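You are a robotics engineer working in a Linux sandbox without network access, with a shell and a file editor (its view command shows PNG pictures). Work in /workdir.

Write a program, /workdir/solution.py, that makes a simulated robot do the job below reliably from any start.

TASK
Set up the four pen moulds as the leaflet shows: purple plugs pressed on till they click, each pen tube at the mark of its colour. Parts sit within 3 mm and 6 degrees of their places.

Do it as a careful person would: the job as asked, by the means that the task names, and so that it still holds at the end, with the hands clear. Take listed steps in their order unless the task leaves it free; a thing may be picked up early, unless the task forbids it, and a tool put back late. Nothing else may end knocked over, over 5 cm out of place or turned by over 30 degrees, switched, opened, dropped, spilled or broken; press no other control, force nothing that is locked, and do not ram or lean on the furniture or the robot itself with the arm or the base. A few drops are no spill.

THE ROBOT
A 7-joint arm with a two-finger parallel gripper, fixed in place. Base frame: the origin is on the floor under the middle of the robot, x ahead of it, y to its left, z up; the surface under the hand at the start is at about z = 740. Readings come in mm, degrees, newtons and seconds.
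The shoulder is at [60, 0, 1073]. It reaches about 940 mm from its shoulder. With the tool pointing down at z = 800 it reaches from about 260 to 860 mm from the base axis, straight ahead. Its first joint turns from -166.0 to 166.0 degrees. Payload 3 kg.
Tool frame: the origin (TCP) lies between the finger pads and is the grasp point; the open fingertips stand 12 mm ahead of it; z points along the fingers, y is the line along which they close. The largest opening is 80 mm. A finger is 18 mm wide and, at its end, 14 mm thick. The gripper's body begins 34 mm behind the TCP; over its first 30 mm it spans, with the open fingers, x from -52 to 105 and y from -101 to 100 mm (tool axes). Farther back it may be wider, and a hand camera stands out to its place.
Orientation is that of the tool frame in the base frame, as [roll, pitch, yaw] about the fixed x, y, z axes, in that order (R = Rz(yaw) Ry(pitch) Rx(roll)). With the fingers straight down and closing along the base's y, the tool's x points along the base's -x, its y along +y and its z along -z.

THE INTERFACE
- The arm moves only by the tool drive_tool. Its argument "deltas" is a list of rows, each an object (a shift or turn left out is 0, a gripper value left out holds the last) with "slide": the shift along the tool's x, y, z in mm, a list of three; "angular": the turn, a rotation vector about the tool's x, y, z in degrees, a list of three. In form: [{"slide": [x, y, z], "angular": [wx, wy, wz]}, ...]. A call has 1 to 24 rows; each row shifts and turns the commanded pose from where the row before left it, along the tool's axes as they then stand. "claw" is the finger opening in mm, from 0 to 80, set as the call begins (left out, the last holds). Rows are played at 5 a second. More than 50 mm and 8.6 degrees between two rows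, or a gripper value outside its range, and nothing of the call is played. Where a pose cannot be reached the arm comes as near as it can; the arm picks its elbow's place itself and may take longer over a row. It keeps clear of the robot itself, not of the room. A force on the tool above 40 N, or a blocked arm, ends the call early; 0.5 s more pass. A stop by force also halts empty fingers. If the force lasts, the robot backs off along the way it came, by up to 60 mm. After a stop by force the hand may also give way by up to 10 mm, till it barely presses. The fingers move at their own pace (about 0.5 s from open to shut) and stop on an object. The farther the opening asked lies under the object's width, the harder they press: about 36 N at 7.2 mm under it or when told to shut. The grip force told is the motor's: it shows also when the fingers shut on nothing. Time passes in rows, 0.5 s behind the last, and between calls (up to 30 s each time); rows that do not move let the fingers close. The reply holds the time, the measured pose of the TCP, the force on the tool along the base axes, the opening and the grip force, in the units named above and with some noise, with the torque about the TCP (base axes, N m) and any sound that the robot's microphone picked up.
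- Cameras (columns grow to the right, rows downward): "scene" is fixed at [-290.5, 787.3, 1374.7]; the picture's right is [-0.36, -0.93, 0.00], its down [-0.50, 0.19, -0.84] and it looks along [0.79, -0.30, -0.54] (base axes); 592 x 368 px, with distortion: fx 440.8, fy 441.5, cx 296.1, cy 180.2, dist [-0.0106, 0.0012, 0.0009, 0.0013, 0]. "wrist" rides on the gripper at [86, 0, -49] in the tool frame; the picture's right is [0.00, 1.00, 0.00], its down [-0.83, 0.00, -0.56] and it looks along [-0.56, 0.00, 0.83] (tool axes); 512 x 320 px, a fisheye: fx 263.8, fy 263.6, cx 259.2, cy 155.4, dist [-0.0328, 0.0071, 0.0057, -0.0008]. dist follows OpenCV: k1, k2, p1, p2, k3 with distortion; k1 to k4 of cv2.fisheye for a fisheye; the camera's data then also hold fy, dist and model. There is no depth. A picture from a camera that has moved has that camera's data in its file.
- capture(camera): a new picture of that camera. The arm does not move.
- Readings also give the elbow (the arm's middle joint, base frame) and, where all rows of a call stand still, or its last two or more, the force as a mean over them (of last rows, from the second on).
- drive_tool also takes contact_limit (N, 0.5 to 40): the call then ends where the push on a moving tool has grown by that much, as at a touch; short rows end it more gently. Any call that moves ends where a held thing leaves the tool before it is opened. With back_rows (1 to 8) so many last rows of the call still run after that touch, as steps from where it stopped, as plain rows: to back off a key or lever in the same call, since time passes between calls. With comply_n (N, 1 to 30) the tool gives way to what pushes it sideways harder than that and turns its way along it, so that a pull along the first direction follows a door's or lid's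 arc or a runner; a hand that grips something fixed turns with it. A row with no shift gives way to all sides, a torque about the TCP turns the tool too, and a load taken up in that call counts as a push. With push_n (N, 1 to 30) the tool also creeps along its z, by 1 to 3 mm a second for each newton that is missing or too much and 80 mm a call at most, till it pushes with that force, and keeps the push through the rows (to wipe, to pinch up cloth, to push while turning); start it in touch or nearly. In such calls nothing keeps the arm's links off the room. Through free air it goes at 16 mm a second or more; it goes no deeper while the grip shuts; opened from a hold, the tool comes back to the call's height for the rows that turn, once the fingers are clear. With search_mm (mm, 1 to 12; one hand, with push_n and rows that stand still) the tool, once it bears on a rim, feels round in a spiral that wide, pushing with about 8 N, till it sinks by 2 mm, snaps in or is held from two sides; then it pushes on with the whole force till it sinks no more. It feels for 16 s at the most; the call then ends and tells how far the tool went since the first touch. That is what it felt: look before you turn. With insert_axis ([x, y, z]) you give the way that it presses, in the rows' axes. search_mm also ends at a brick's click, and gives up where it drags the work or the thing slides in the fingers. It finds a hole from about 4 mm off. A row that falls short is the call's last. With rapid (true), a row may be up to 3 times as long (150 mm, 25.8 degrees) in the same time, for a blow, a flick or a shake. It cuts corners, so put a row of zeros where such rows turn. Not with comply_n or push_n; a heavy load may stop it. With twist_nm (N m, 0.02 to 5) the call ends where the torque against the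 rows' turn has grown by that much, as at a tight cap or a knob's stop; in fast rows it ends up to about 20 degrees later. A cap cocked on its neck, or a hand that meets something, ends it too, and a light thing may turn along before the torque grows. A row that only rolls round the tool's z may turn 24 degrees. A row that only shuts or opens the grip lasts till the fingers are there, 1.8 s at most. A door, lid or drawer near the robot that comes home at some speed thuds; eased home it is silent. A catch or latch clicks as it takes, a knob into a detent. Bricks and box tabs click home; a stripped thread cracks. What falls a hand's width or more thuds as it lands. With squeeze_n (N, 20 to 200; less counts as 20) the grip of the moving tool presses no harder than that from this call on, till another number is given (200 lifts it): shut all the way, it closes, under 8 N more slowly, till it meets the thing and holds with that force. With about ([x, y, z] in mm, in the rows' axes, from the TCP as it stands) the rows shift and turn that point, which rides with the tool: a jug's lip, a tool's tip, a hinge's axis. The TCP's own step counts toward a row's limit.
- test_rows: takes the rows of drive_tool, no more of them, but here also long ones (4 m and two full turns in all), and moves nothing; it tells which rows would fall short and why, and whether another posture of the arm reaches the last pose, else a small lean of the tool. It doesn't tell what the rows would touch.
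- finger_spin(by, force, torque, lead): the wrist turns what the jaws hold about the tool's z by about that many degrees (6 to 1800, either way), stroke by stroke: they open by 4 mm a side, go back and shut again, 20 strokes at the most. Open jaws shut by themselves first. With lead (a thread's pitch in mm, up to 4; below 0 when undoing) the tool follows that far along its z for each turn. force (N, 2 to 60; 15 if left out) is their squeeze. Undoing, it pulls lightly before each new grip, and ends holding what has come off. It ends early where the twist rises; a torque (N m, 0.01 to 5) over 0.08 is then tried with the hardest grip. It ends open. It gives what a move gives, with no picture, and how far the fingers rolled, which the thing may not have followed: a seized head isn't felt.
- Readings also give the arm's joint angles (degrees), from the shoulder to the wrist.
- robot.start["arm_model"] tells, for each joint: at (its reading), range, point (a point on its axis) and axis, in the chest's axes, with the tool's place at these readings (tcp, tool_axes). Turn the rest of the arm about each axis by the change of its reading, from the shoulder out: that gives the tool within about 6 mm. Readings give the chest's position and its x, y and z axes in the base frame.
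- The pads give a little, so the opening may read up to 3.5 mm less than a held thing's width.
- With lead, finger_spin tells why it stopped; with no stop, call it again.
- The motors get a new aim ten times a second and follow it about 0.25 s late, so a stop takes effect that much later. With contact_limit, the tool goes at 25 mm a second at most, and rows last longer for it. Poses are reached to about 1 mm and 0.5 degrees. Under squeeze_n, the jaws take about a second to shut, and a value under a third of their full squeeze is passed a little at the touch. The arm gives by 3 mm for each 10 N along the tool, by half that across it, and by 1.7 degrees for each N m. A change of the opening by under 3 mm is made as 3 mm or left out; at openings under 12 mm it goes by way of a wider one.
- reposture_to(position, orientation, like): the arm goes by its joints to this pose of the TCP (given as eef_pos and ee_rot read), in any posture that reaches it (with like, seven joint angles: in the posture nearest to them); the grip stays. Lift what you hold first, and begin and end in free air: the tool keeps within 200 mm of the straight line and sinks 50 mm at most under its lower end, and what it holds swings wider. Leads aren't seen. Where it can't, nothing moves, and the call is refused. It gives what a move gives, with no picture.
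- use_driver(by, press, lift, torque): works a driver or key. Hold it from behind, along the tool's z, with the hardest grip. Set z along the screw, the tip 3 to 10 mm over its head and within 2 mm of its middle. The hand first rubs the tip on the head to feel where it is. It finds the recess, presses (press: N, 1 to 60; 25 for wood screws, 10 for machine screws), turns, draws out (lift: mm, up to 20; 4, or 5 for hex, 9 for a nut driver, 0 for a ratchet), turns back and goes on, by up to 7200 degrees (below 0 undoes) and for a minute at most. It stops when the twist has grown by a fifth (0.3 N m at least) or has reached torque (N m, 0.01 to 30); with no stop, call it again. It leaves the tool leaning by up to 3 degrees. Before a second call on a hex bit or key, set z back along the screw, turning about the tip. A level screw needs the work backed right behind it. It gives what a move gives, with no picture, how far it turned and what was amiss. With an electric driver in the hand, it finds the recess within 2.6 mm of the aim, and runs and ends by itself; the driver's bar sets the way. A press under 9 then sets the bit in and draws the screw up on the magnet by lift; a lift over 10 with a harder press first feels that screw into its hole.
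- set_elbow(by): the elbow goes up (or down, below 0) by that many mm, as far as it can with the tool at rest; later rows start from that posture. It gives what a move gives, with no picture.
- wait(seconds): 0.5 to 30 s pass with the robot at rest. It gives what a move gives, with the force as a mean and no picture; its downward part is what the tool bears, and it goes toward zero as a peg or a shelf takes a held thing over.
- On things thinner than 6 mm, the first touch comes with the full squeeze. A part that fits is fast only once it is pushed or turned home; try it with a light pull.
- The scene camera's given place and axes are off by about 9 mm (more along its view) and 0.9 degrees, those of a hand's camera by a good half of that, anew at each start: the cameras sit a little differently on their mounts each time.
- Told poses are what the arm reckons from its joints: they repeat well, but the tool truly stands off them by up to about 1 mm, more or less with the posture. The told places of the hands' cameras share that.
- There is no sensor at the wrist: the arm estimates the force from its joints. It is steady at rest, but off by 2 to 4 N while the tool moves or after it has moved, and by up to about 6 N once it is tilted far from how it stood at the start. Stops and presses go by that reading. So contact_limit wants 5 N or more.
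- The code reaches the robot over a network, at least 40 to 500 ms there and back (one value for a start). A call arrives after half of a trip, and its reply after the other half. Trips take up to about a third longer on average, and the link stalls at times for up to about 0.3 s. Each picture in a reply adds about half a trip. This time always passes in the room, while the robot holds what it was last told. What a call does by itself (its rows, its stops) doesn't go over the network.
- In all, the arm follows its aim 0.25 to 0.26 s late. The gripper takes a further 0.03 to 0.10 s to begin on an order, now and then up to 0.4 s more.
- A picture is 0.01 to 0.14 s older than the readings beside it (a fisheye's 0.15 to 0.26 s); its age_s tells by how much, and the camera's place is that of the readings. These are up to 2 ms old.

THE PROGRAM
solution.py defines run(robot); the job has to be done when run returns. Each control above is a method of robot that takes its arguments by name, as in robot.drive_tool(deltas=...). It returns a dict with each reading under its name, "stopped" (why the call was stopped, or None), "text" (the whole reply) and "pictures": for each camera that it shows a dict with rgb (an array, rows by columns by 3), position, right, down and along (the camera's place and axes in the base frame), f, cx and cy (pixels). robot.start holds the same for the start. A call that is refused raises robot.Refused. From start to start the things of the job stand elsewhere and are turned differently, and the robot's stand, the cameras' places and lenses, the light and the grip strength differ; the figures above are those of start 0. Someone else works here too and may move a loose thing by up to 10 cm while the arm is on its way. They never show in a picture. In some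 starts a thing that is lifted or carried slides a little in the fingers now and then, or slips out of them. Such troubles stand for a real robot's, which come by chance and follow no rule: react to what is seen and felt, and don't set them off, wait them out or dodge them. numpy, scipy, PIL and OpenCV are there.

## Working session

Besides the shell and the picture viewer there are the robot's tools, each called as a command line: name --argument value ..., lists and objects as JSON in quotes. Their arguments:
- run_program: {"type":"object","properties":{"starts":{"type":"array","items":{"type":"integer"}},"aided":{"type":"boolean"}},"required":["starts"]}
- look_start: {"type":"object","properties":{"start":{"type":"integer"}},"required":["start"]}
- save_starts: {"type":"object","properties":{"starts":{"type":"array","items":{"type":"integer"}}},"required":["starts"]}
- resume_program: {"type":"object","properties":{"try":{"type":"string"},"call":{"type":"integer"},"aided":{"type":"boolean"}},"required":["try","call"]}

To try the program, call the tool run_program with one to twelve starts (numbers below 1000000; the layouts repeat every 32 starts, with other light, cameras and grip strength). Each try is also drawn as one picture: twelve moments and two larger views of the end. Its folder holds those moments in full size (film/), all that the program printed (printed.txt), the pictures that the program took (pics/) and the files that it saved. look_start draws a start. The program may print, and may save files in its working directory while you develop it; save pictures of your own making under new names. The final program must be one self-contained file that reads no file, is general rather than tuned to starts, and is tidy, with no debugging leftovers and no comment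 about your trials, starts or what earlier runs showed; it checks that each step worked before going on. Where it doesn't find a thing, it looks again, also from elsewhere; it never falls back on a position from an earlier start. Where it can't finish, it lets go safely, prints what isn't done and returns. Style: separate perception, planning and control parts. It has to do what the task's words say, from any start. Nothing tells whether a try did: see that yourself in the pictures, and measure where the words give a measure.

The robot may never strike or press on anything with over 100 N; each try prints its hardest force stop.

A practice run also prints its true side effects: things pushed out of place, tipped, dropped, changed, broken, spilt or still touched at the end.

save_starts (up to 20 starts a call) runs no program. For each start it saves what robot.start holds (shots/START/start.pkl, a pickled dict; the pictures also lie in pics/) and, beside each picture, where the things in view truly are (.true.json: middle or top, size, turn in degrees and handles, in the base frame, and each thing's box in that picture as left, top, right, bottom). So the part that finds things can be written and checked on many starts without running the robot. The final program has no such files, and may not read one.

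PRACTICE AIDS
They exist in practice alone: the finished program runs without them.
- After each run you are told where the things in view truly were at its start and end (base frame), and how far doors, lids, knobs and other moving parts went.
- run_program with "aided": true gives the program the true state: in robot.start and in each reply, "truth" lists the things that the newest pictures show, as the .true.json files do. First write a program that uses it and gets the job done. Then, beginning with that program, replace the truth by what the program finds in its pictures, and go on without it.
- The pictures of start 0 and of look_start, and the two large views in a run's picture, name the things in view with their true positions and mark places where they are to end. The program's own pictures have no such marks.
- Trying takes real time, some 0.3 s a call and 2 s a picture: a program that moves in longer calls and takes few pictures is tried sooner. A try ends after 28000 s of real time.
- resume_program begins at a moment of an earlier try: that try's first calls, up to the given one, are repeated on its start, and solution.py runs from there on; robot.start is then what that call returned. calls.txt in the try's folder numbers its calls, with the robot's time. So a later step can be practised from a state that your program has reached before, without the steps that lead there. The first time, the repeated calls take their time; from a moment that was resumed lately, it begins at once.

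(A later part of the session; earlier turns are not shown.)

```bash
cd /workdir && ls && wc -l src/*.py && cat build.py && cat dbg.py
```

```text
base_lib.py
build.py
cal.pkl
d_collect.py
dbg.py
dev.py
geo.py
matf.py
mats.pkl
mont.py
pics
runs
shots
solution.py
src
start0
t1.py
t10.py
t11.py
t12.py
t13.py
t14.py
t15.py
t16.py
t17.py
t18.py
t19.py
t2.py
t20.py
t21.py
t22.py
t23.py
t24.py
t3.py
t4.py
t5.py
t6.py
t7.py
t8.py
t9.py
tab.py
v
x1.py
x2.py
x3.py
   101 src/a_geometry.py
   184 src/b_view.py
   111 src/c_shapes.py
    37 src/d1_fit.py
   141 src/d2_ground.py
   382 src/d3_parts.py
    36 src/d4_seat.py
    66 src/e_kin.py
    85 src/f_room.py
   360 src/g_plan.py
   159 src/h_arm.py
   125 src/i_look.py
   150 src/j_hand.py
   104 src/k_job.py
  2041 total
import glob,sys
src=''.join(open(f).read() for f in sorted(glob.glob('/workdir/src/*.py')))
for f in sys.argv[1:]: src+='\n\n'+open(f).read()
open('/workdir/solution.py','w').write(src)
compile(src,'solution.py','exec')
import pickle, time, traceback
_L=open('log.txt','w'); _V=[]; _S={}
np.set_printoptions(precision=1,suppress=True,linewidth=200)
def note(*a):
    print('%5.0f'%_S.get('t',0),'c%d'%_S.get('calls',0),*a,file=_L,flush=True)
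def _wrap(owner,name,after=None,before=None):
    f=getattr(owner,name) if owner else globals()[name]
    def g(*a,**k):
        if before: before(*a,**k)
        r=f(*a,**k)
        if after: after(r,*a,**k)
        return r
    if owner: setattr(owner,name,g)
    else: globals()[name]=g
class _Rob:
    def __init__(s,r): s.r=r; s.start=r.start; s.Refused=r.Refused
    def __getattr__(s,n):
        def f(**k):
            _S['calls']=_S.get('calls',0)+1
            x=getattr(s.r,n)(**k); _S['t']=x.get('time_s',_S.get('t',0))
            if n=='capture': _S['pic']=x['pictures']; _S['truth']=x.get('truth')
            if n=='reposture_to': note('REPOSTURE')
            if x.get('stopped') and 'as much as was asked' not in x['stopped']: note('   stopped:',x['stopped'][:250],x.get('wrist_force'),x.get('finger_gap'))
            for l in x['text'].splitlines():
                if l.startswith('heard'): note('   ',l,x.get('wrist_force'))
            return x
        return f
NAME={'plug':'foot plug','tube':'pen tube','stopper':'top stopper','sleeve':'clear sleeve'}
def _true(kind,p):
    T=[t for t in _S.get('truth') or [] if t['name']==NAME[kind]]
    if not T: return ''
    t=min(T,key=lambda t:np.linalg.norm(t['centre']-p)); return 'err %s tilt %s'%(p-t['centre'],t['tilt'])
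def _snap(sc): return sc and dict(board=(sc.board.p,sc.board.R),base=(sc.base.p,sc.base.R),parts=[(p.kind,p.colour,p.station,p.pose.p,p.pose.R) for p in sc.parts],blocks=np.packbits(sc.blocks),fixtures=np.packbits(sc.fixtures))
def _look(v,arm):
    pic=dict(_S['pic']['wrist']); v.n=len(_V); g=arm.grip
    _V.append(dict(name=traceback.extract_stack()[-3].name,pic=pic,p=arm.pose.p,R=arm.pose.R,gap=arm.gap,q=arm.joints,truth=_S['truth'],grip=g and (g.kind,g.held.p,g.held.R,g.width),scene=_snap(arm.planner.scene),call=_S['calls']))
_wrap(Arm,'look',_look)
def _trav(r,arm,goal,j,**k):
    d=np.abs(arm.joints-j).max()
    if d>35: note('   posture',j.round(),arm.joints.round())
_wrap(Arm,'travel',_trav)
_wrap(Arm,'settle',lambda r,arm,g,*a:note('   settle',arm.pose.p-g.p,'aim',arm.aim.p-g.p))
_wrap(Arm,'feel',lambda r,arm,g,**k:note('   feel',arm.pose.p-g.p,'F',arm.force,'ang %.1f'%arm.pose.apart(g)[1]))
_wrap(Arm,'push',lambda r,arm,ax,d,m,idle:note('   push went %.1f'%((_S['p0']-arm.pose.p)@ax),'side',(arm.pose.p-_S['p0'])[:2],'F',arm.force-idle),lambda arm,*a:_S.update(p0=arm.pose.p))
_wrap(Arm,'close_on',lambda r,arm,g:note('   gap',arm.gap))
_lean=lambda r:angle_between(r.pose.axis,-UP)
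_wrap(Planner,'next_task',lambda T,P,parts:note('TASK',T and '%s tilt %d at %s r%d -> %s slant %d lean %d/%d cost %.1f+%.1f+%.1f open %d'%(T.part,T.part.tilt,P.scene.board.to_local(T.part.pose.p)[:2].round(),np.hypot(*T.part.pose.p[:2]),T.station,T.grip.slant,_lean(T.pick),_lean(T.place),T.grip.cost,T.pick.cost,T.place.cost,T.pick.opening)))
_wrap(None,'find_again',lambda r,sc,V,part,*a:note('   again v%d'%V[-1].n,part,'%.2f'%r[1],r[0].p-part.pose.p,'tilt %.0f'%angle_between(r[0].axis,UP),_true(part.kind,r[0].p)))
_wrap(None,'fit_held',lambda r,S,h,V,*a,**k:note('   held v%d'%V[0].n,r[0].p-h.p,'turn',rotvec_of(h.R.T@r[0].R),'%.2f'%r[1].support,'gap',V[0].gap))
_wrap(None,'fit_base',lambda r,B,V,*a,**k:note('   base v%d'%V[-1].n,r[1].x[:6],'%.2f'%r[1].support,r[1].count))
_wrap(None,'height_over_seat',lambda r,sc,V,k,s:note('   height v%d'%V[-1].n,k,s,r if r is None else round(r,1),len(V)))
_wrap(None,'find_all_loose',lambda r,sc,V:note('STOCK v%d'%V[-1].n,' '.join('%s%.2f'%(p.kind[:2],p.score) for p in r)))
_ti=Trouble.__init__
def _tinit(s,m): note('TROUBLE',m); _ti(s,m)
Trouble.__init__=_tinit
_run=run
def run(robot):
    t=time.time(); _J=[]
    _wrap(Job,'work',before=lambda j:_J.append(j))
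    try: _run(_Rob(robot))
    except Exception: note(traceback.format_exc()); print(traceback.format_exc()[-600:])
    finally:
        c=_J[0].arm.calibration
        pickle.dump(dict(views=_V,start=robot.start,cal=(c.mount,c.white)),open('data.pkl','wb'))
        print('real %.0fs cpu %.0fs sim %.0fs calls %d pics %d'%(time.time()-t,time.process_time(),_S.get('t',0),_S['calls'],len(_V)))
```

```bash
cd /workdir && cat src/a_geometry.py src/b_view.py src/c_shapes.py
```

```text
"""Assemble four pen moulds: plugs, tubes, stoppers and sleeves, in the leaflet's order.

Lengths are in mm, in the robot's base frame. The file has five parts: geometry, perception, planning,
control and the job itself.
"""
import functools
import itertools
from dataclasses import dataclass, field

import cv2
import numpy as np
from scipy import ndimage, optimize
from scipy.spatial.transform import Rotation

# ======================================================================================================
# Geometry
# ======================================================================================================

UP = np.array([0.0, 0.0, 1.0])


def unit(v):
    v = np.asarray(v, float)
    return v / (np.linalg.norm(v, axis=-1, keepdims=True) + 1e-12)


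def turn(rotvec_deg):
    return Rotation.from_rotvec(np.radians(rotvec_deg)).as_matrix()


def rotvec_of(matrix):
    return np.degrees(Rotation.from_matrix(matrix).as_rotvec())


def angle_between(a, b):
    return float(np.degrees(np.arccos(np.clip(unit(a) @ unit(b), -1, 1))))


def frame_along(axis):
    """A rotation whose z is `axis`: the shortest turn from upright."""
    x, y, z = unit(axis)
    if z < -0.9999:
        return np.diag([1.0, -1.0, -1.0])
    k = 1 / (1 + z)
    return np.array([[1 - k * x * x, -k * x * y, x], [-k * x * y, 1 - k * y * y, y], [-x, -y, z]])


def hand_axes(heading, lean=0.0):
    """Tool axes with the fingers down, the camera looking toward `heading`, the fingers leaning that way."""
    return turn([0, 0, heading]) @ turn([0, -lean, 0]) @ np.diag([-1.0, 1.0, -1.0])


@dataclass
class Pose:
    p: np.ndarray
    R: np.ndarray

    def to_world(self, local):
        return np.asarray(local) @ self.R.T + self.p

    def to_local(self, world):
        return (np.asarray(world) - self.p) @ self.R

    def shifted(self, delta):
        return Pose(self.p + delta, self.R)

    def nudged(self, x):
        """Shifted by x[:3] and turned by x[3:6] (degrees), both in its own axes."""
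        return Pose(self.p + self.R @ x[:3], self.R @ turn(x[3:6]))

    def toward(self, other, share):
        return Pose(self.p + share * (other.p - self.p), self.R @ turn(share * rotvec_of(self.R.T @ other.R)))

    def laid_on(self, other):
        """Moved to the other's place, and turned the shortest way till its z lies along the other's."""
        return Pose(other.p, self.R @ frame_along(other.axis @ self.R))

    def apart(self, other):
        """The distance and the angle to another pose."""
        return np.linalg.norm(other.p - self.p), np.linalg.norm(rotvec_of(self.R.T @ other.R))

    def near(self, other, distance, angle):
        return bool((np.array(self.apart(other)) < (distance, angle)).all())

    def inverse(self):
        return Pose(-self.p @ self.R, self.R.T)

    def __matmul__(self, other):
        return Pose(self.to_world(other.p), self.R @ other.R)

    @property
    def axis(self):
        return self.R[:, 2]

    @property
    def heading(self):
        return float(np.degrees(np.arctan2(self.R[1, 0], self.R[0, 0])))


def box_corners(low, high):
    return np.array(list(itertools.product(*zip(low, high))), float)


# ======================================================================================================
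# Perception: cameras and edge fitting
# ======================================================================================================

@dataclass
class Calibration:
    """What all pictures of one camera share: the correction of its told place, and its colour cast."""
    mount: np.ndarray = field(default_factory=lambda: np.zeros(6))
    white: np.ndarray = field(default_factory=lambda: np.ones(3))


class View:
    """One picture with its camera."""

    def __init__(self, picture, calibration, tool=None, gap=None):
        axes = np.array([picture["right"], picture["down"], picture["along"]], float).T
        self.told = Pose(np.array(picture["position"], float), Rotation.from_matrix(axes).as_matrix())
        self.calibration, self.tool, self.gap = calibration, tool, gap
        self.focal = np.array([picture["f"], picture.get("fy", picture["f"])], float)
        self.middle = np.array([picture["cx"], picture["cy"]], float)
        self.dist = list(picture.get("dist", [])) + [0.0] * 5
        self.fisheye = picture.get("model") == "fisheye"
        self.rgb = cv2.GaussianBlur(np.asarray(picture["rgb"], np.float32), (0, 0), 0.6)
        self.recalibrate()

    def recalibrate(self):
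        self.camera = self.told.nudged(self.calibration.mount)
        self.clear = self._clear_pixels(self.gap)
        self.cache = {}

    def chroma(self):
        """The logarithms of red over green and of blue over green."""
        logs = np.log(self.rgb / self.calibration.white + 4).astype(np.float32)
        return logs[..., 0] - logs[..., 1], logs[..., 2] - logs[..., 1]

    def trust(self, points):
        """The weight of this picture's evidence about points: full from near by, fading with distance."""
        if not self.fisheye:
            return np.ones(np.shape(points)[:-1])
        return 1 / (1 + (((points - self.camera.p) ** 2).sum(-1) / 340 ** 2) ** 3)

    def project(self, points, camera=None):
        q = (camera or self.camera).to_local(points)
        d = self.dist
        if self.fisheye:
            r = np.hypot(q[..., 0], q[..., 1]) + 1e-9
            t = np.minimum(np.arctan2(r, q[..., 2]), 1.5)
            t2 = t * t
            xy = q[..., :2] * (t * (1 + t2 * (d[0] + t2 * (d[1] + t2 * (d[2] + t2 * d[3])))) / r)[..., None]
        else:
            a, b = (np.clip(q[..., i] / np.maximum(q[..., 2], 1e-3), -1.5, 1.5) for i in (0, 1))
            r2 = a * a + b * b
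            k = 1 + r2 * (d[0] + r2 * (d[1] + r2 * d[4]))
            xy = np.stack([a * k + 2 * d[2] * a * b + d[3] * (r2 + 2 * a * a),
                           b * k + 2 * d[3] * a * b + d[2] * (r2 + 2 * b * b)], -1)
        return xy * self.focal + self.middle

    def sample(self, image, pixels):
        """Bilinear values of `image` at pixels of any array shape; zero outside."""
        flat = np.asarray(pixels, np.float32).reshape(-1, 2)
        count = len(flat)
        width = 1024 if count > 1024 else max(count, 1)
        padded = np.zeros((max(-(-count // width), 1) * width, 2), np.float32)
        padded[:count] = flat
        values = cv2.remap(image, padded.reshape(-1, width, 2), None, cv2.INTER_LINEAR)
        return values.reshape((-1,) + image.shape[2:])[:count].reshape(pixels.shape[:-1] + image.shape[2:])

    def sees(self, points):
        return self.sample(self.clear, self.project(points)) > 0.99

    def rays(self):
        """The direction, in the base frame, in which each pixel of the hand's camera looks."""
        rows, cols = np.mgrid[:self.clear.shape[0], :self.clear.shape[1]]
        xy = (np.dstack([cols, rows]) - self.middle) / self.focal
        angles = np.linspace(0, 1.45, 200)
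        radii = self.project(np.c_[np.sin(angles), 0 * angles, np.cos(angles)], Pose(np.zeros(3), np.eye(3)))
        t = np.interp(np.linalg.norm(xy, axis=2), (radii[:, 0] - self.middle[0]) / self.focal[0], angles)
        return np.dstack([unit(xy) * np.sin(t)[..., None], np.cos(t)]) @ self.camera.R.T

    def hide(self, mask):
        """Leave pixels out of all that follows."""
        self.clear = self.clear * ~mask
        self.cache = {}

    def covered_by(self, rays, pose, low, high):
        """The pixels that show a box."""
        eye, local = pose.to_local(self.camera.p), rays @ pose.R + 1e-9
        ends = (np.array(low) - eye) / local, (np.array(high) - eye) / local
        return np.maximum(np.minimum(*ends).max(2), 0) < np.maximum(*ends).min(2)

    def scale_at(self, point):
        """Pixels per mm at a point."""
        return self.focal[0] / np.linalg.norm(point - self.camera.p)

    def _clear_pixels(self, gap):
        """1 where the picture shows the room: not its rim, not the fingers."""
        height, width = self.rgb.shape[:2]
        clear = np.zeros((height, width), np.float32)
        clear[3:-3, 3:-3] = 1
        if self.fisheye:
            rows, cols = np.mgrid[:height, :width]
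            clear[np.hypot(cols - self.middle[0], rows - self.middle[1]) > 1.03 * self.focal[0]] = 0
        if gap is not None:
            spare = 1.5 if self.calibration.mount.any() else 6.0
            for side, (inner, outer, back, front) in itertools.product((-1, 1), ((0, 14, -12, 12), (5, 27, -40, -8))):
                corners = box_corners((-10 - spare, gap / 2 + inner - spare, back),
                                      (10 + spare, gap / 2 + outer + spare, front + spare)) * (1, side, 1)
                hull = cv2.convexHull(self.project(self.tool.to_world(corners)).astype(np.int32))
                cv2.fillConvexPoly(clear, hull, 0)
        return clear


OPPONENT = np.array([[0.58, 0.58, 0.58], [1.0, -1.0, 0.0], [0.58, 0.58, -1.16]], np.float32).T


def find_edges(view, pixels, normals, reach, smooth=0):
    """The offset along each normal to the strongest colour step nearby, and that step's contrast."""
    steps = np.arange(-reach - 2, reach + 2.01, 0.5)
    strips = view.sample(view.rgb, pixels[:, None] + steps[:, None] * normals[:, None])
    if smooth:
        strips = ndimage.uniform_filter1d(strips, smooth, axis=0, mode="nearest")
    slope = np.linalg.norm(ndimage.gaussian_filter1d(strips @ OPPONENT, 1.2, axis=1, order=1), axis=2) * 2
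    peak = np.zeros_like(slope)
    crest = (slope[:, 4:-4] >= slope[:, 3:-5]) & (slope[:, 4:-4] > slope[:, 5:-3])
    peak[:, 4:-4] = slope[:, 4:-4] * crest
    best = (np.sqrt(peak) * np.exp(-0.5 * (steps / (0.8 * reach)) ** 2)).argmax(1).clip(1, len(steps) - 2)
    rows = np.arange(len(pixels))
    a, b, c = slope[rows, best - 1], slope[rows, best], slope[rows, best + 1]
    offset = steps[best] + 0.25 * np.clip((a - c) / (a - 2 * b + c - 1e-6), -2, 2)
    return offset, peak[rows, best] / (strips.mean((1, 2)) + 25)


@dataclass
class Fit:
    x: np.ndarray
    support: float
    count: int
    spread: np.ndarray


def fit_edges(contour, views, sigmas, reaches, camera_of=None, contrast=0.03, smooth=0):
    """Find the parameters that lay a model's contour on the pictures' edges.

    contour(x, view, full) gives points, tangents and, if `full`, which of them can be seen. `sigmas` is
    the prior on x around zero, `reaches` the search distances in pixels, coarse to fine.
    """
    sigmas = np.asarray(sigmas, float)
    x, free = np.zeros(len(sigmas)), np.flatnonzero(sigmas > 0)
    camera_of = camera_of or (lambda x, view: view.camera)
    fit = Fit(x, 0.0, 0, sigmas)
    for reach in reaches:
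        slopes, offsets, weights = [], [], []
        for view in views:
            points, tangents, seen = contour(x, view, True)
            camera = camera_of(x, view)
            pixels = view.project(points, camera)
            seen = seen & (view.sample(view.clear, pixels) > 0.99)
            if seen.sum() < 5:
                continue
            pixels = pixels[seen]
            along = unit(view.project(points[seen] + 0.2 * tangents[seen], camera) - pixels)
            normals = along[:, ::-1] * (1, -1)
            offset, strength = find_edges(view, pixels, normals, reach, smooth)
            moved = [x + 0.02 * np.eye(len(x))[i] for i in free]
            slopes.append(np.stack([((view.project(contour(y, view, False)[0][seen], camera_of(y, view)) - pixels)
                                     * normals).sum(1) / 0.02 for y in moved], 1))
            offsets.append(offset)
            weights.append(strength ** 2 / (strength ** 2 + contrast ** 2))
        if not slopes:
            return fit
        slopes, offsets, weights = np.vstack(slopes), np.concatenate(offsets), np.concatenate(weights)
        step, scale = np.zeros(len(free)), max(0.35 * reach, 0.5)
        for _ in range(8):
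            robust = weights / (1 + ((offsets - slopes @ step) / scale) ** 2) ** 2
            normal = slopes.T @ (slopes * robust[:, None]) + np.diag(sigmas[free] ** -2)
            step = np.linalg.solve(normal, slopes.T @ (robust * offsets) - x[free] / sigmas[free] ** 2)
        x, spread = x.copy(), np.zeros(len(x))
        x[free] += step
        spread[free] = np.sqrt(np.diag(np.linalg.inv(normal)))
        close = np.abs(offsets - slopes @ step) < 0.9
        fit = Fit(x, float((weights * close).mean()), len(offsets), spread)
    return fit


# ======================================================================================================
# Perception: what the things look like
# ======================================================================================================

class Shape:
    """A turned part. `profile` lists (radius, height) from the foot up; the origin is at half height."""

    def __init__(self, profile, bore=0.0, clear=False):
        self.radii, heights = np.array(profile, float).T
        self.length = heights[-1]
        self.heights = heights - self.length / 2
        self.half = self.length / 2
        self.radius = self.radii.max()
        self.bore, self.clear = bore, clear
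        around = np.radians(np.arange(0, 360, 45) + 22.5)
        rims = list(zip(self.radii, self.heights))
        rims += [(self.radius_at(z), z) for z in np.arange(8 - self.half, self.half, 8)]
        self.feelers = np.array([(r * np.cos(a), r * np.sin(a), z) for r, z in rims for a in around - around[0]])
        self.probes = np.array([((self.radius_at(z) - 1.5) * np.cos(a), (self.radius_at(z) - 1.5) * np.sin(a), z)
                                for z in np.linspace(-0.9, 0.9, 4) * self.half for a in around])

    def radius_at(self, z):
        return np.interp(z, self.heights + np.arange(len(self.heights)) * 1e-6, self.radii, left=-1, right=-1)

    def contour(self, pose, eye, full=True, spacing=1.6):
        """Points and tangents of the edges seen from `eye`; with `full`, also which of them show."""
        cx, cy, cz = pose.to_local(eye)
        bearing, away = np.arctan2(cy, cx), np.hypot(cx, cy) + 1e-6
        points, tangents, always = [], [], []
        rims = [(r, z, self.clear) for r, z in zip(self.radii, self.heights)]
        rims += [(self.bore, z, self.clear or z * cz > 0) for z in (-self.half, self.half) if self.bore]
        for r, z, shown in rims:
            a = bearing + np.linspace(0, 2 * np.pi, int(2 * np.pi * r / spacing), endpoint=False)
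            points.append(np.stack([r * np.cos(a), r * np.sin(a), np.full_like(a, z)], 1))
            tangents.append(np.stack([-np.sin(a), np.cos(a), 0 * a], 1))
            always.append(np.full(len(a), shown))
        for i, side in itertools.product(np.flatnonzero(np.diff(self.heights) > 1), (-1, 1)):
            rise = self.heights[i + 1] - self.heights[i]
            slope = (self.radii[i + 1] - self.radii[i]) / rise
            up = np.linspace(0, rise, int(rise / spacing) + 2)[1:-1]
            a = bearing + side * np.arccos(np.clip((self.radii[i] + slope * (cz - self.heights[i])) / away, -1, 1))
            r = self.radii[i] + slope * up
            points.append(np.stack([r * np.cos(a), r * np.sin(a), self.heights[i] + up], 1))
            tangents.append(np.tile([slope * np.cos(a), slope * np.sin(a), 1], (len(up), 1)))
            always.append(np.full(len(up), self.clear))
        points, seen = np.vstack(points), np.concatenate(always)
        if full and not self.clear:
            reach = np.geomspace(0.7, max(self.length, 2 * self.radius), 16)
            rays = points[:, None] + np.r_[-reach, reach][:, None] * unit(points - (cx, cy, cz))[:, None]
            seen |= ~self.holds(rays, -0.08).any(1)
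        return pose.to_world(points), np.vstack(tangents) @ pose.R.T, seen

    def holds(self, local, margin=0.0):
        z = local[..., 2]
        radius = self.radius_at(np.clip(z, -self.half + 1e-3, self.half - 1e-3))
        return (np.abs(z) < self.half + margin) & (np.hypot(local[..., 0], local[..., 1]) < radius + margin)

    def surface(self, spacing=3.0):
        """Points all over the outside."""
        rings = [(self.radius_at(z), z) for z in np.arange(-self.half + 0.01, self.half, spacing)]
        rings += list(zip(self.radii, self.heights))
        rings += [(r, self.heights[end]) for end in (0, -1) for r in np.arange(0.1, self.radii[end], spacing)]
        return np.array([(r * np.cos(a), r * np.sin(a), z) for r, z in rings
                         for a in np.linspace(0, 2 * np.pi, int(2 * np.pi * r / spacing) + 1, endpoint=False)])


SHAPES = {
    "plug": Shape([(17, 0), (17, 11.5), (12, 11.5), (12, 18), (10.5, 20), (5.2, 20), (5.2, 30.5), (3.6, 34)]),
    "tube": Shape([(7.5, 0), (7.5, 60)], bore=5.5),
    "stopper": Shape([(3.2, 0), (5.2, 4.3), (5.2, 11.8), (7.5, 11.8), (7.5, 25)]),
    "sleeve": Shape([(14.8, 0), (14.8, 80)], bore=12.4, clear=True),
}
PIN = Shape([(4.5, 0), (4.5, 6.5), (3.3, 8)])
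STOPPER_HEAD = Shape([(7.5, 0), (7.5, 13.2)])
ORDER = ("plug", "tube", "stopper", "sleeve")
SEAT = {"plug": 0.0, "tube": 20.0, "stopper": 68.5, "sleeve": 11.4}     # of the foot, above the base's top
ENTRY = {"plug": 8.0, "tube": 14.0, "stopper": 11.8, "sleeve": 82.5}    # how far it slides down to that seat
COLOURS = ("red", "yellow", "green", "blue")

# The base, about the middle of its top face, with the red mark toward -x.
BASE_HALF = np.array([130.0, 45.0])
BASE_HEIGHT = 22.0
STATION_X = np.array([-93.0, -31.0, 31.0, 93.0])
MARK_Y, MARK_HALF, PIN_Y = -35.3, np.array([20.0, 9.0]), 8.1

TABLE_HEIGHT = 740.0

# The work board, about the middle of its top face, with x across it and away from the robot.
BOARD_HALF = np.array([100.0, 420.0])
BOARD_HEIGHT = FIXTURE_HEIGHT = 12.0
ELBOW_ROOM = 175.0      # how far past the board's ends the arm may go
WORK_AREA = ((-320, -580), (260, 620))


def rectangle_edges(middle, half, counts, sunk=0.6):
    """Points and tangents round a level rectangle, whose softened edges show a little below its face."""
    points, tangents = [], []
    for axis, side in itertools.product((0, 1), (-1, 1)):
        edge = np.full((counts[axis], 3), -sunk)
        edge[:, axis] = middle[axis] + np.linspace(-1, 1, counts[axis]) * (half[axis] - 3)
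        edge[:, 1 - axis] = middle[1 - axis] + side * half[1 - axis]
        points.append(edge)
        tangents.append(np.tile(np.eye(3)[axis], (len(edge), 1)))
    return np.vstack(points), np.vstack(tangents)


BASE_EDGES = [np.vstack(lines) for lines in zip(
    rectangle_edges((0, 0), BASE_HALF - 0.6, (12, 8)),
    *(rectangle_edges((x, MARK_Y), MARK_HALF, (8, 6)) for x in STATION_X))]
```

```bash
cd /workdir && cat src/d1_fit.py src/d2_ground.py src/d4_seat.py
```

```text
# ======================================================================================================
# Perception: exact poses
# ======================================================================================================

def fit_part(shape, pose, views, sigmas=(3, 3, 3, 5, 5), reaches=(4, 3, 2, 1.5)):
    """Refine a part's pose on the pictures' edges. `sigmas` are in its own axes: shifts, then tilts."""
    def contour(x, view, full):
        return shape.contour(pose.nudged(np.r_[x, 0]), view.camera.p, full)

    fit = fit_edges(contour, views, sigmas, reaches, contrast=0.015 if shape.clear else 0.03,
                    smooth=5 if shape.clear else 0)
    return pose.nudged(np.r_[fit.x, 0]), fit


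def fit_base(base, views, sigmas=(4, 4, 2, 2, 2, 3), reaches=(6, 4, 3, 2, 2), calibrate=False):
    """Refine the base's pose on its marks and rim; with `calibrate`, the camera's mount along with it."""
    def contour(x, view, full):
        pose = base.nudged(x[:6])
        return pose.to_world(BASE_EDGES[0]), BASE_EDGES[1] @ pose.R.T, np.ones(len(BASE_EDGES[0]), bool)

    def camera_of(x, view):
        return view.told.nudged(view.calibration.mount + x[6:]) if calibrate else view.camera

    fit = fit_edges(contour, views, list(sigmas) + [5, 5, 8, 1, 1, 1] * calibrate, reaches, camera_of)
    return base.nudged(fit.x[:6]), fit


def fit_held(shape, held, views, sigmas=(1.5, 0.3, 3, 0.5, 3), reaches=(8, 5, 3, 2)):
    """Refine where a part sits in the hand; `held` is its pose in the tool's frame."""
    def contour(x, view, full):
        return shape.contour(view.tool @ held.nudged(np.r_[x, 0]), view.camera.p, full, 1.0)

    fit = fit_edges(contour, views, sigmas, reaches, contrast=0.015 if shape.clear else 0.03,
                    smooth=5 if shape.clear else 0)
    return held.nudged(np.r_[fit.x, 0]), fit


# ======================================================================================================
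# Perception: the board and the base
# ======================================================================================================

def ramp(x, start, end):
    return np.clip((x - start) / (end - start), 0, 1).astype(np.float32)


class Grid:
    """A level raster in the axes of `frame`; rows run along its x, columns along its y."""

    def __init__(self, frame, low, high, cell):
        self.frame, self.low, self.cell = frame, np.array(low, float), cell
        self.xy = np.dstack(np.meshgrid(*(np.arange(a, b, cell) for a, b in zip(low, high)), indexing="ij"))
        self.shape = self.xy.shape[:2]

    def points(self, z=0.0):
        return self.frame.to_world(np.dstack([self.xy, np.full(self.shape, z)]))

    def index(self, points):
        cells = np.rint((self.frame.to_local(points)[..., :2] - self.low) / self.cell).astype(int)
        return cells[..., 0].clip(0, self.shape[0] - 1), cells[..., 1].clip(0, self.shape[1] - 1)

    def gather(self, views, image_of, z=0.0):
        """What the pictures show at height z, near views counting most, and how well each cell is seen."""
        points, total, weight = self.points(z), 0.0, 0.0
        for view in views:
            pixels, image = view.project(points), np.atleast_3d(image_of(view))
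            share = (view.sample(view.clear, pixels) * view.trust(points))[..., None]
            total, weight = total + share * np.atleast_3d(view.sample(image, pixels)), weight + share
        return (total / (weight + 0.02)).astype(np.float32), weight[..., 0].astype(np.float32)


def paints(view):
    """How much each pixel has the colour of a mark or tube (one layer a colour) and of a plug."""
    if "paints" not in view.cache:
        red, blue = view.chroma()
        view.cache["paints"] = np.dstack([
            ramp(red, 0.45, 0.8) * ramp(red + 0.8 * blue, 0.2, 0.5),
            ramp(blue, -0.55, -0.85) * ramp(red + 0.5 * blue, 0.2, 0.0) * ramp(red, -0.15, 0.0),
            ramp(red, -0.25, -0.5) * ramp(blue, 0.0, -0.2),
            ramp(blue - red, 0.45, 0.75) * ramp(red, 0.0, -0.15) * ramp(blue, 0.1, 0.3),
            ramp(red, 0.03, 0.11) * ramp(blue, 0.12, 0.25)])
    return view.cache["paints"]


def find_board(views, height):
    """The dark work board's rough pose: the best place for a dark, cool rectangle on the table."""
    def darkness(view):
        value = np.log((view.rgb[..., 0] + 6) / (view.rgb[..., 2] + 6)) + 0.5 * np.log(view.rgb.mean(2) + 6)
        return np.clip(2 * (np.percentile(value[view.clear > 0], 60) - value), -0.5, 1).astype(np.float32)

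    def box(image, margin):
        size = tuple(int(2 * (half + margin) / grid.cell) | 1 for half in BOARD_HALF[::-1])
        return cv2.boxFilter(image, -1, size, normalize=False, borderType=cv2.BORDER_CONSTANT)

    grid = Grid(Pose(height * UP, np.eye(3)), (-1200, -1200), (1201, 1201), 6.0)
    dark, seen = grid.gather(views, darkness)
    seen = (seen > 0.05).astype(np.float32)
    x, y = grid.xy[..., 0], grid.xy[..., 1]
    best = (-np.inf, None)
    for heading in np.arange(-90, 90, 1.5):
        spin = cv2.getRotationMatrix2D(((grid.shape[0] - 1) / 2,) * 2, -heading, 1)
        value, count = (cv2.warpAffine(image, spin, grid.shape) for image in (dark[..., 0] * seen, seen))
        inner, area = box(value, 0), box(count, 0)
        score = inner / (area + 100) - (box(value, 50) - inner) / (box(count, 50) - area + 100)
        score *= np.minimum(area * grid.cell ** 2 / (2.8 * BOARD_HALF.prod()), 1)
        score[(x < 300) | (x > 950) | (np.abs(y) > 500)] = -np.inf
        cell = np.unravel_index(score.argmax(), score.shape)
        if score[cell] > best[0]:
            best = (score[cell], Pose(height * UP, turn(heading * UP)).nudged(np.r_[grid.xy[cell], np.zeros(4)]))
    return best[1]


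def fit_board(board, views, sigmas=(8, 8, 2, 0, 0, 1.5), reaches=(14, 10, 6, 3, 2, 2)):
    points, tangents = rectangle_edges((0, 0), BOARD_HALF - 0.4, (12, 40), 0.9)
    outward = unit(points * (1 - tangents) * (1, 1, 0))

    def contour(x, view, full):
        side_shows = ((board.to_local(view.camera.p) - points) * outward).sum(1) > 0
        edge = board.nudged(x).to_world(points - np.outer(side_shows, UP) * BOARD_HEIGHT)
        return edge, tangents @ board.R.T, np.linalg.norm(edge - view.camera.p, axis=1) < 420

    fit = fit_edges(contour, views, sigmas, reaches, contrast=0.1)
    return board.nudged(fit.x), fit


def find_base(board, views):
    """The base's rough pose from the row of its four marks, or None."""
    grid = Grid(board, *WORK_AREA, 4.0)
    marks = cv2.blur(grid.gather(views, lambda view: paints(view)[..., :4], BASE_HEIGHT)[0], (5, 5))
    best = (0.12, None)
    for heading in np.arange(0, 360, 3.0):
        R = turn(heading * UP)
        shifts = np.c_[STATION_X, np.full(4, MARK_Y)] @ R[:2, :2].T / grid.cell
        found = np.array([cv2.warpAffine(marks[..., k], np.array([[1, 0, -dy], [0, 1, -dx]]), grid.shape[::-1])
                          for k, (dx, dy) in enumerate(shifts)])
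        score = (np.sort(found, 0)[:3] + 0.01).prod(0) ** (1 / 3)
        cell = np.unravel_index(score.argmax(), score.shape)
        if score[cell] > best[0]:
            best = (score[cell], board @ Pose(np.r_[grid.xy[cell], BASE_HEIGHT], R))
    return best[1]


def calibrate(base, views):
    """Correct the hand camera's mount and colour cast on the base's marks. Gives the base's pose and fit."""
    calibration, marks = views[0].calibration, np.c_[STATION_X, np.full(4, MARK_Y), np.zeros(4)]
    sightings = []
    for view, k in itertools.product(views, range(4)):
        where = base.to_world(marks[k])
        _, _, stats, middles = cv2.connectedComponentsWithStats((paints(view)[..., k] > 0.4).astype(np.uint8))
        scale = view.scale_at(where)
        off = np.linalg.norm(middles - view.project(where), axis=1) / scale
        off[np.abs(np.log(stats[:, 4] / (3.2 * MARK_HALF.prod() * scale ** 2))) > 0.8] = np.inf
        if off.min() < 30:
            sightings.append((view, marks[k], middles[off.argmin()]))

    def misses(x):
        pose = base.nudged(x[:6])
        return np.concatenate([x / (10, 10, 2, 2, 2, 4, 6, 6, 8, 1, 1, 1)] + [
            view.project(pose.to_world(mark), view.told.nudged(calibration.mount + x[6:])) - pixel
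            for view, mark, pixel in sightings])

    x = optimize.least_squares(misses, np.zeros(12), loss="soft_l1").x
    calibration.mount += x[6:]
    base, fit = fit_base(base.nudged(x[:6]), views, calibrate=True)
    calibration.mount += fit.x[6:]
    for view in views:
        view.recalibrate()
    calibration.white = white_of(base, views)
    return base, fit


def white_of(base, views):
    """The colour cast of the pictures, read from the base's white top."""
    points = base.to_world([(x, 32, 0) for x in range(-115, 116, 10)])
    colours = np.vstack([view.sample(view.rgb, view.project(points))[view.sees(points)] for view in views])
    colours = colours[colours.max(1) < 245]
    return np.median(colours / colours.mean(1, keepdims=True), 0) if len(colours) else np.ones(3)


# ======================================================================================================
# Perception: the moulds
# ======================================================================================================

BASE_SUPPORT = 0.45
SEATED = 2.0        # how far above its seat a part may be seen


def showing(scene, kind, station):
    """The shape and pose of what shows of a mounted part."""
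    seat = scene.seat(kind, station)
    if kind != "stopper":
        return SHAPES[kind], seat
    return STOPPER_HEAD, seat.shifted((SHAPES[kind].half - STOPPER_HEAD.half) * seat.axis)


def follow_base(scene, view):
    """Correct the base's place on the board by one picture. False if the picture does not show it there."""
    base, fit = fit_base(scene.base, [view], (1, 1, 0, 0, 0, 0.3), (5, 3, 2))
    if fit.count >= 30 and fit.support > BASE_SUPPORT:
        scene.move_base(base)
    return fit.count < 30 or fit.support > 0.3


def height_over_seat(scene, views, kind, station):
    """How far above its seat the part at a station stands; None if the pictures show none."""
    shape, seat = showing(scene, kind, station)
    found = []
    for height in (0, 4, 8):
        pose, fit = fit_part(shape, seat.shifted(height * seat.axis), views, (0.5, 0.5, 1, 0.5, 0.5), (3, 2, 1.5))
        score = fit.support + (rim_score(scene, views, pose) if shape.clear else 0)
        if fit.count > 30 and score > 0.65 and (pose.p - seat.p) @ seat.axis > -2.5:
            found.append((score - 0.01 * height, (pose.p - seat.p) @ seat.axis))
    return max(found)[1] if found else None
```

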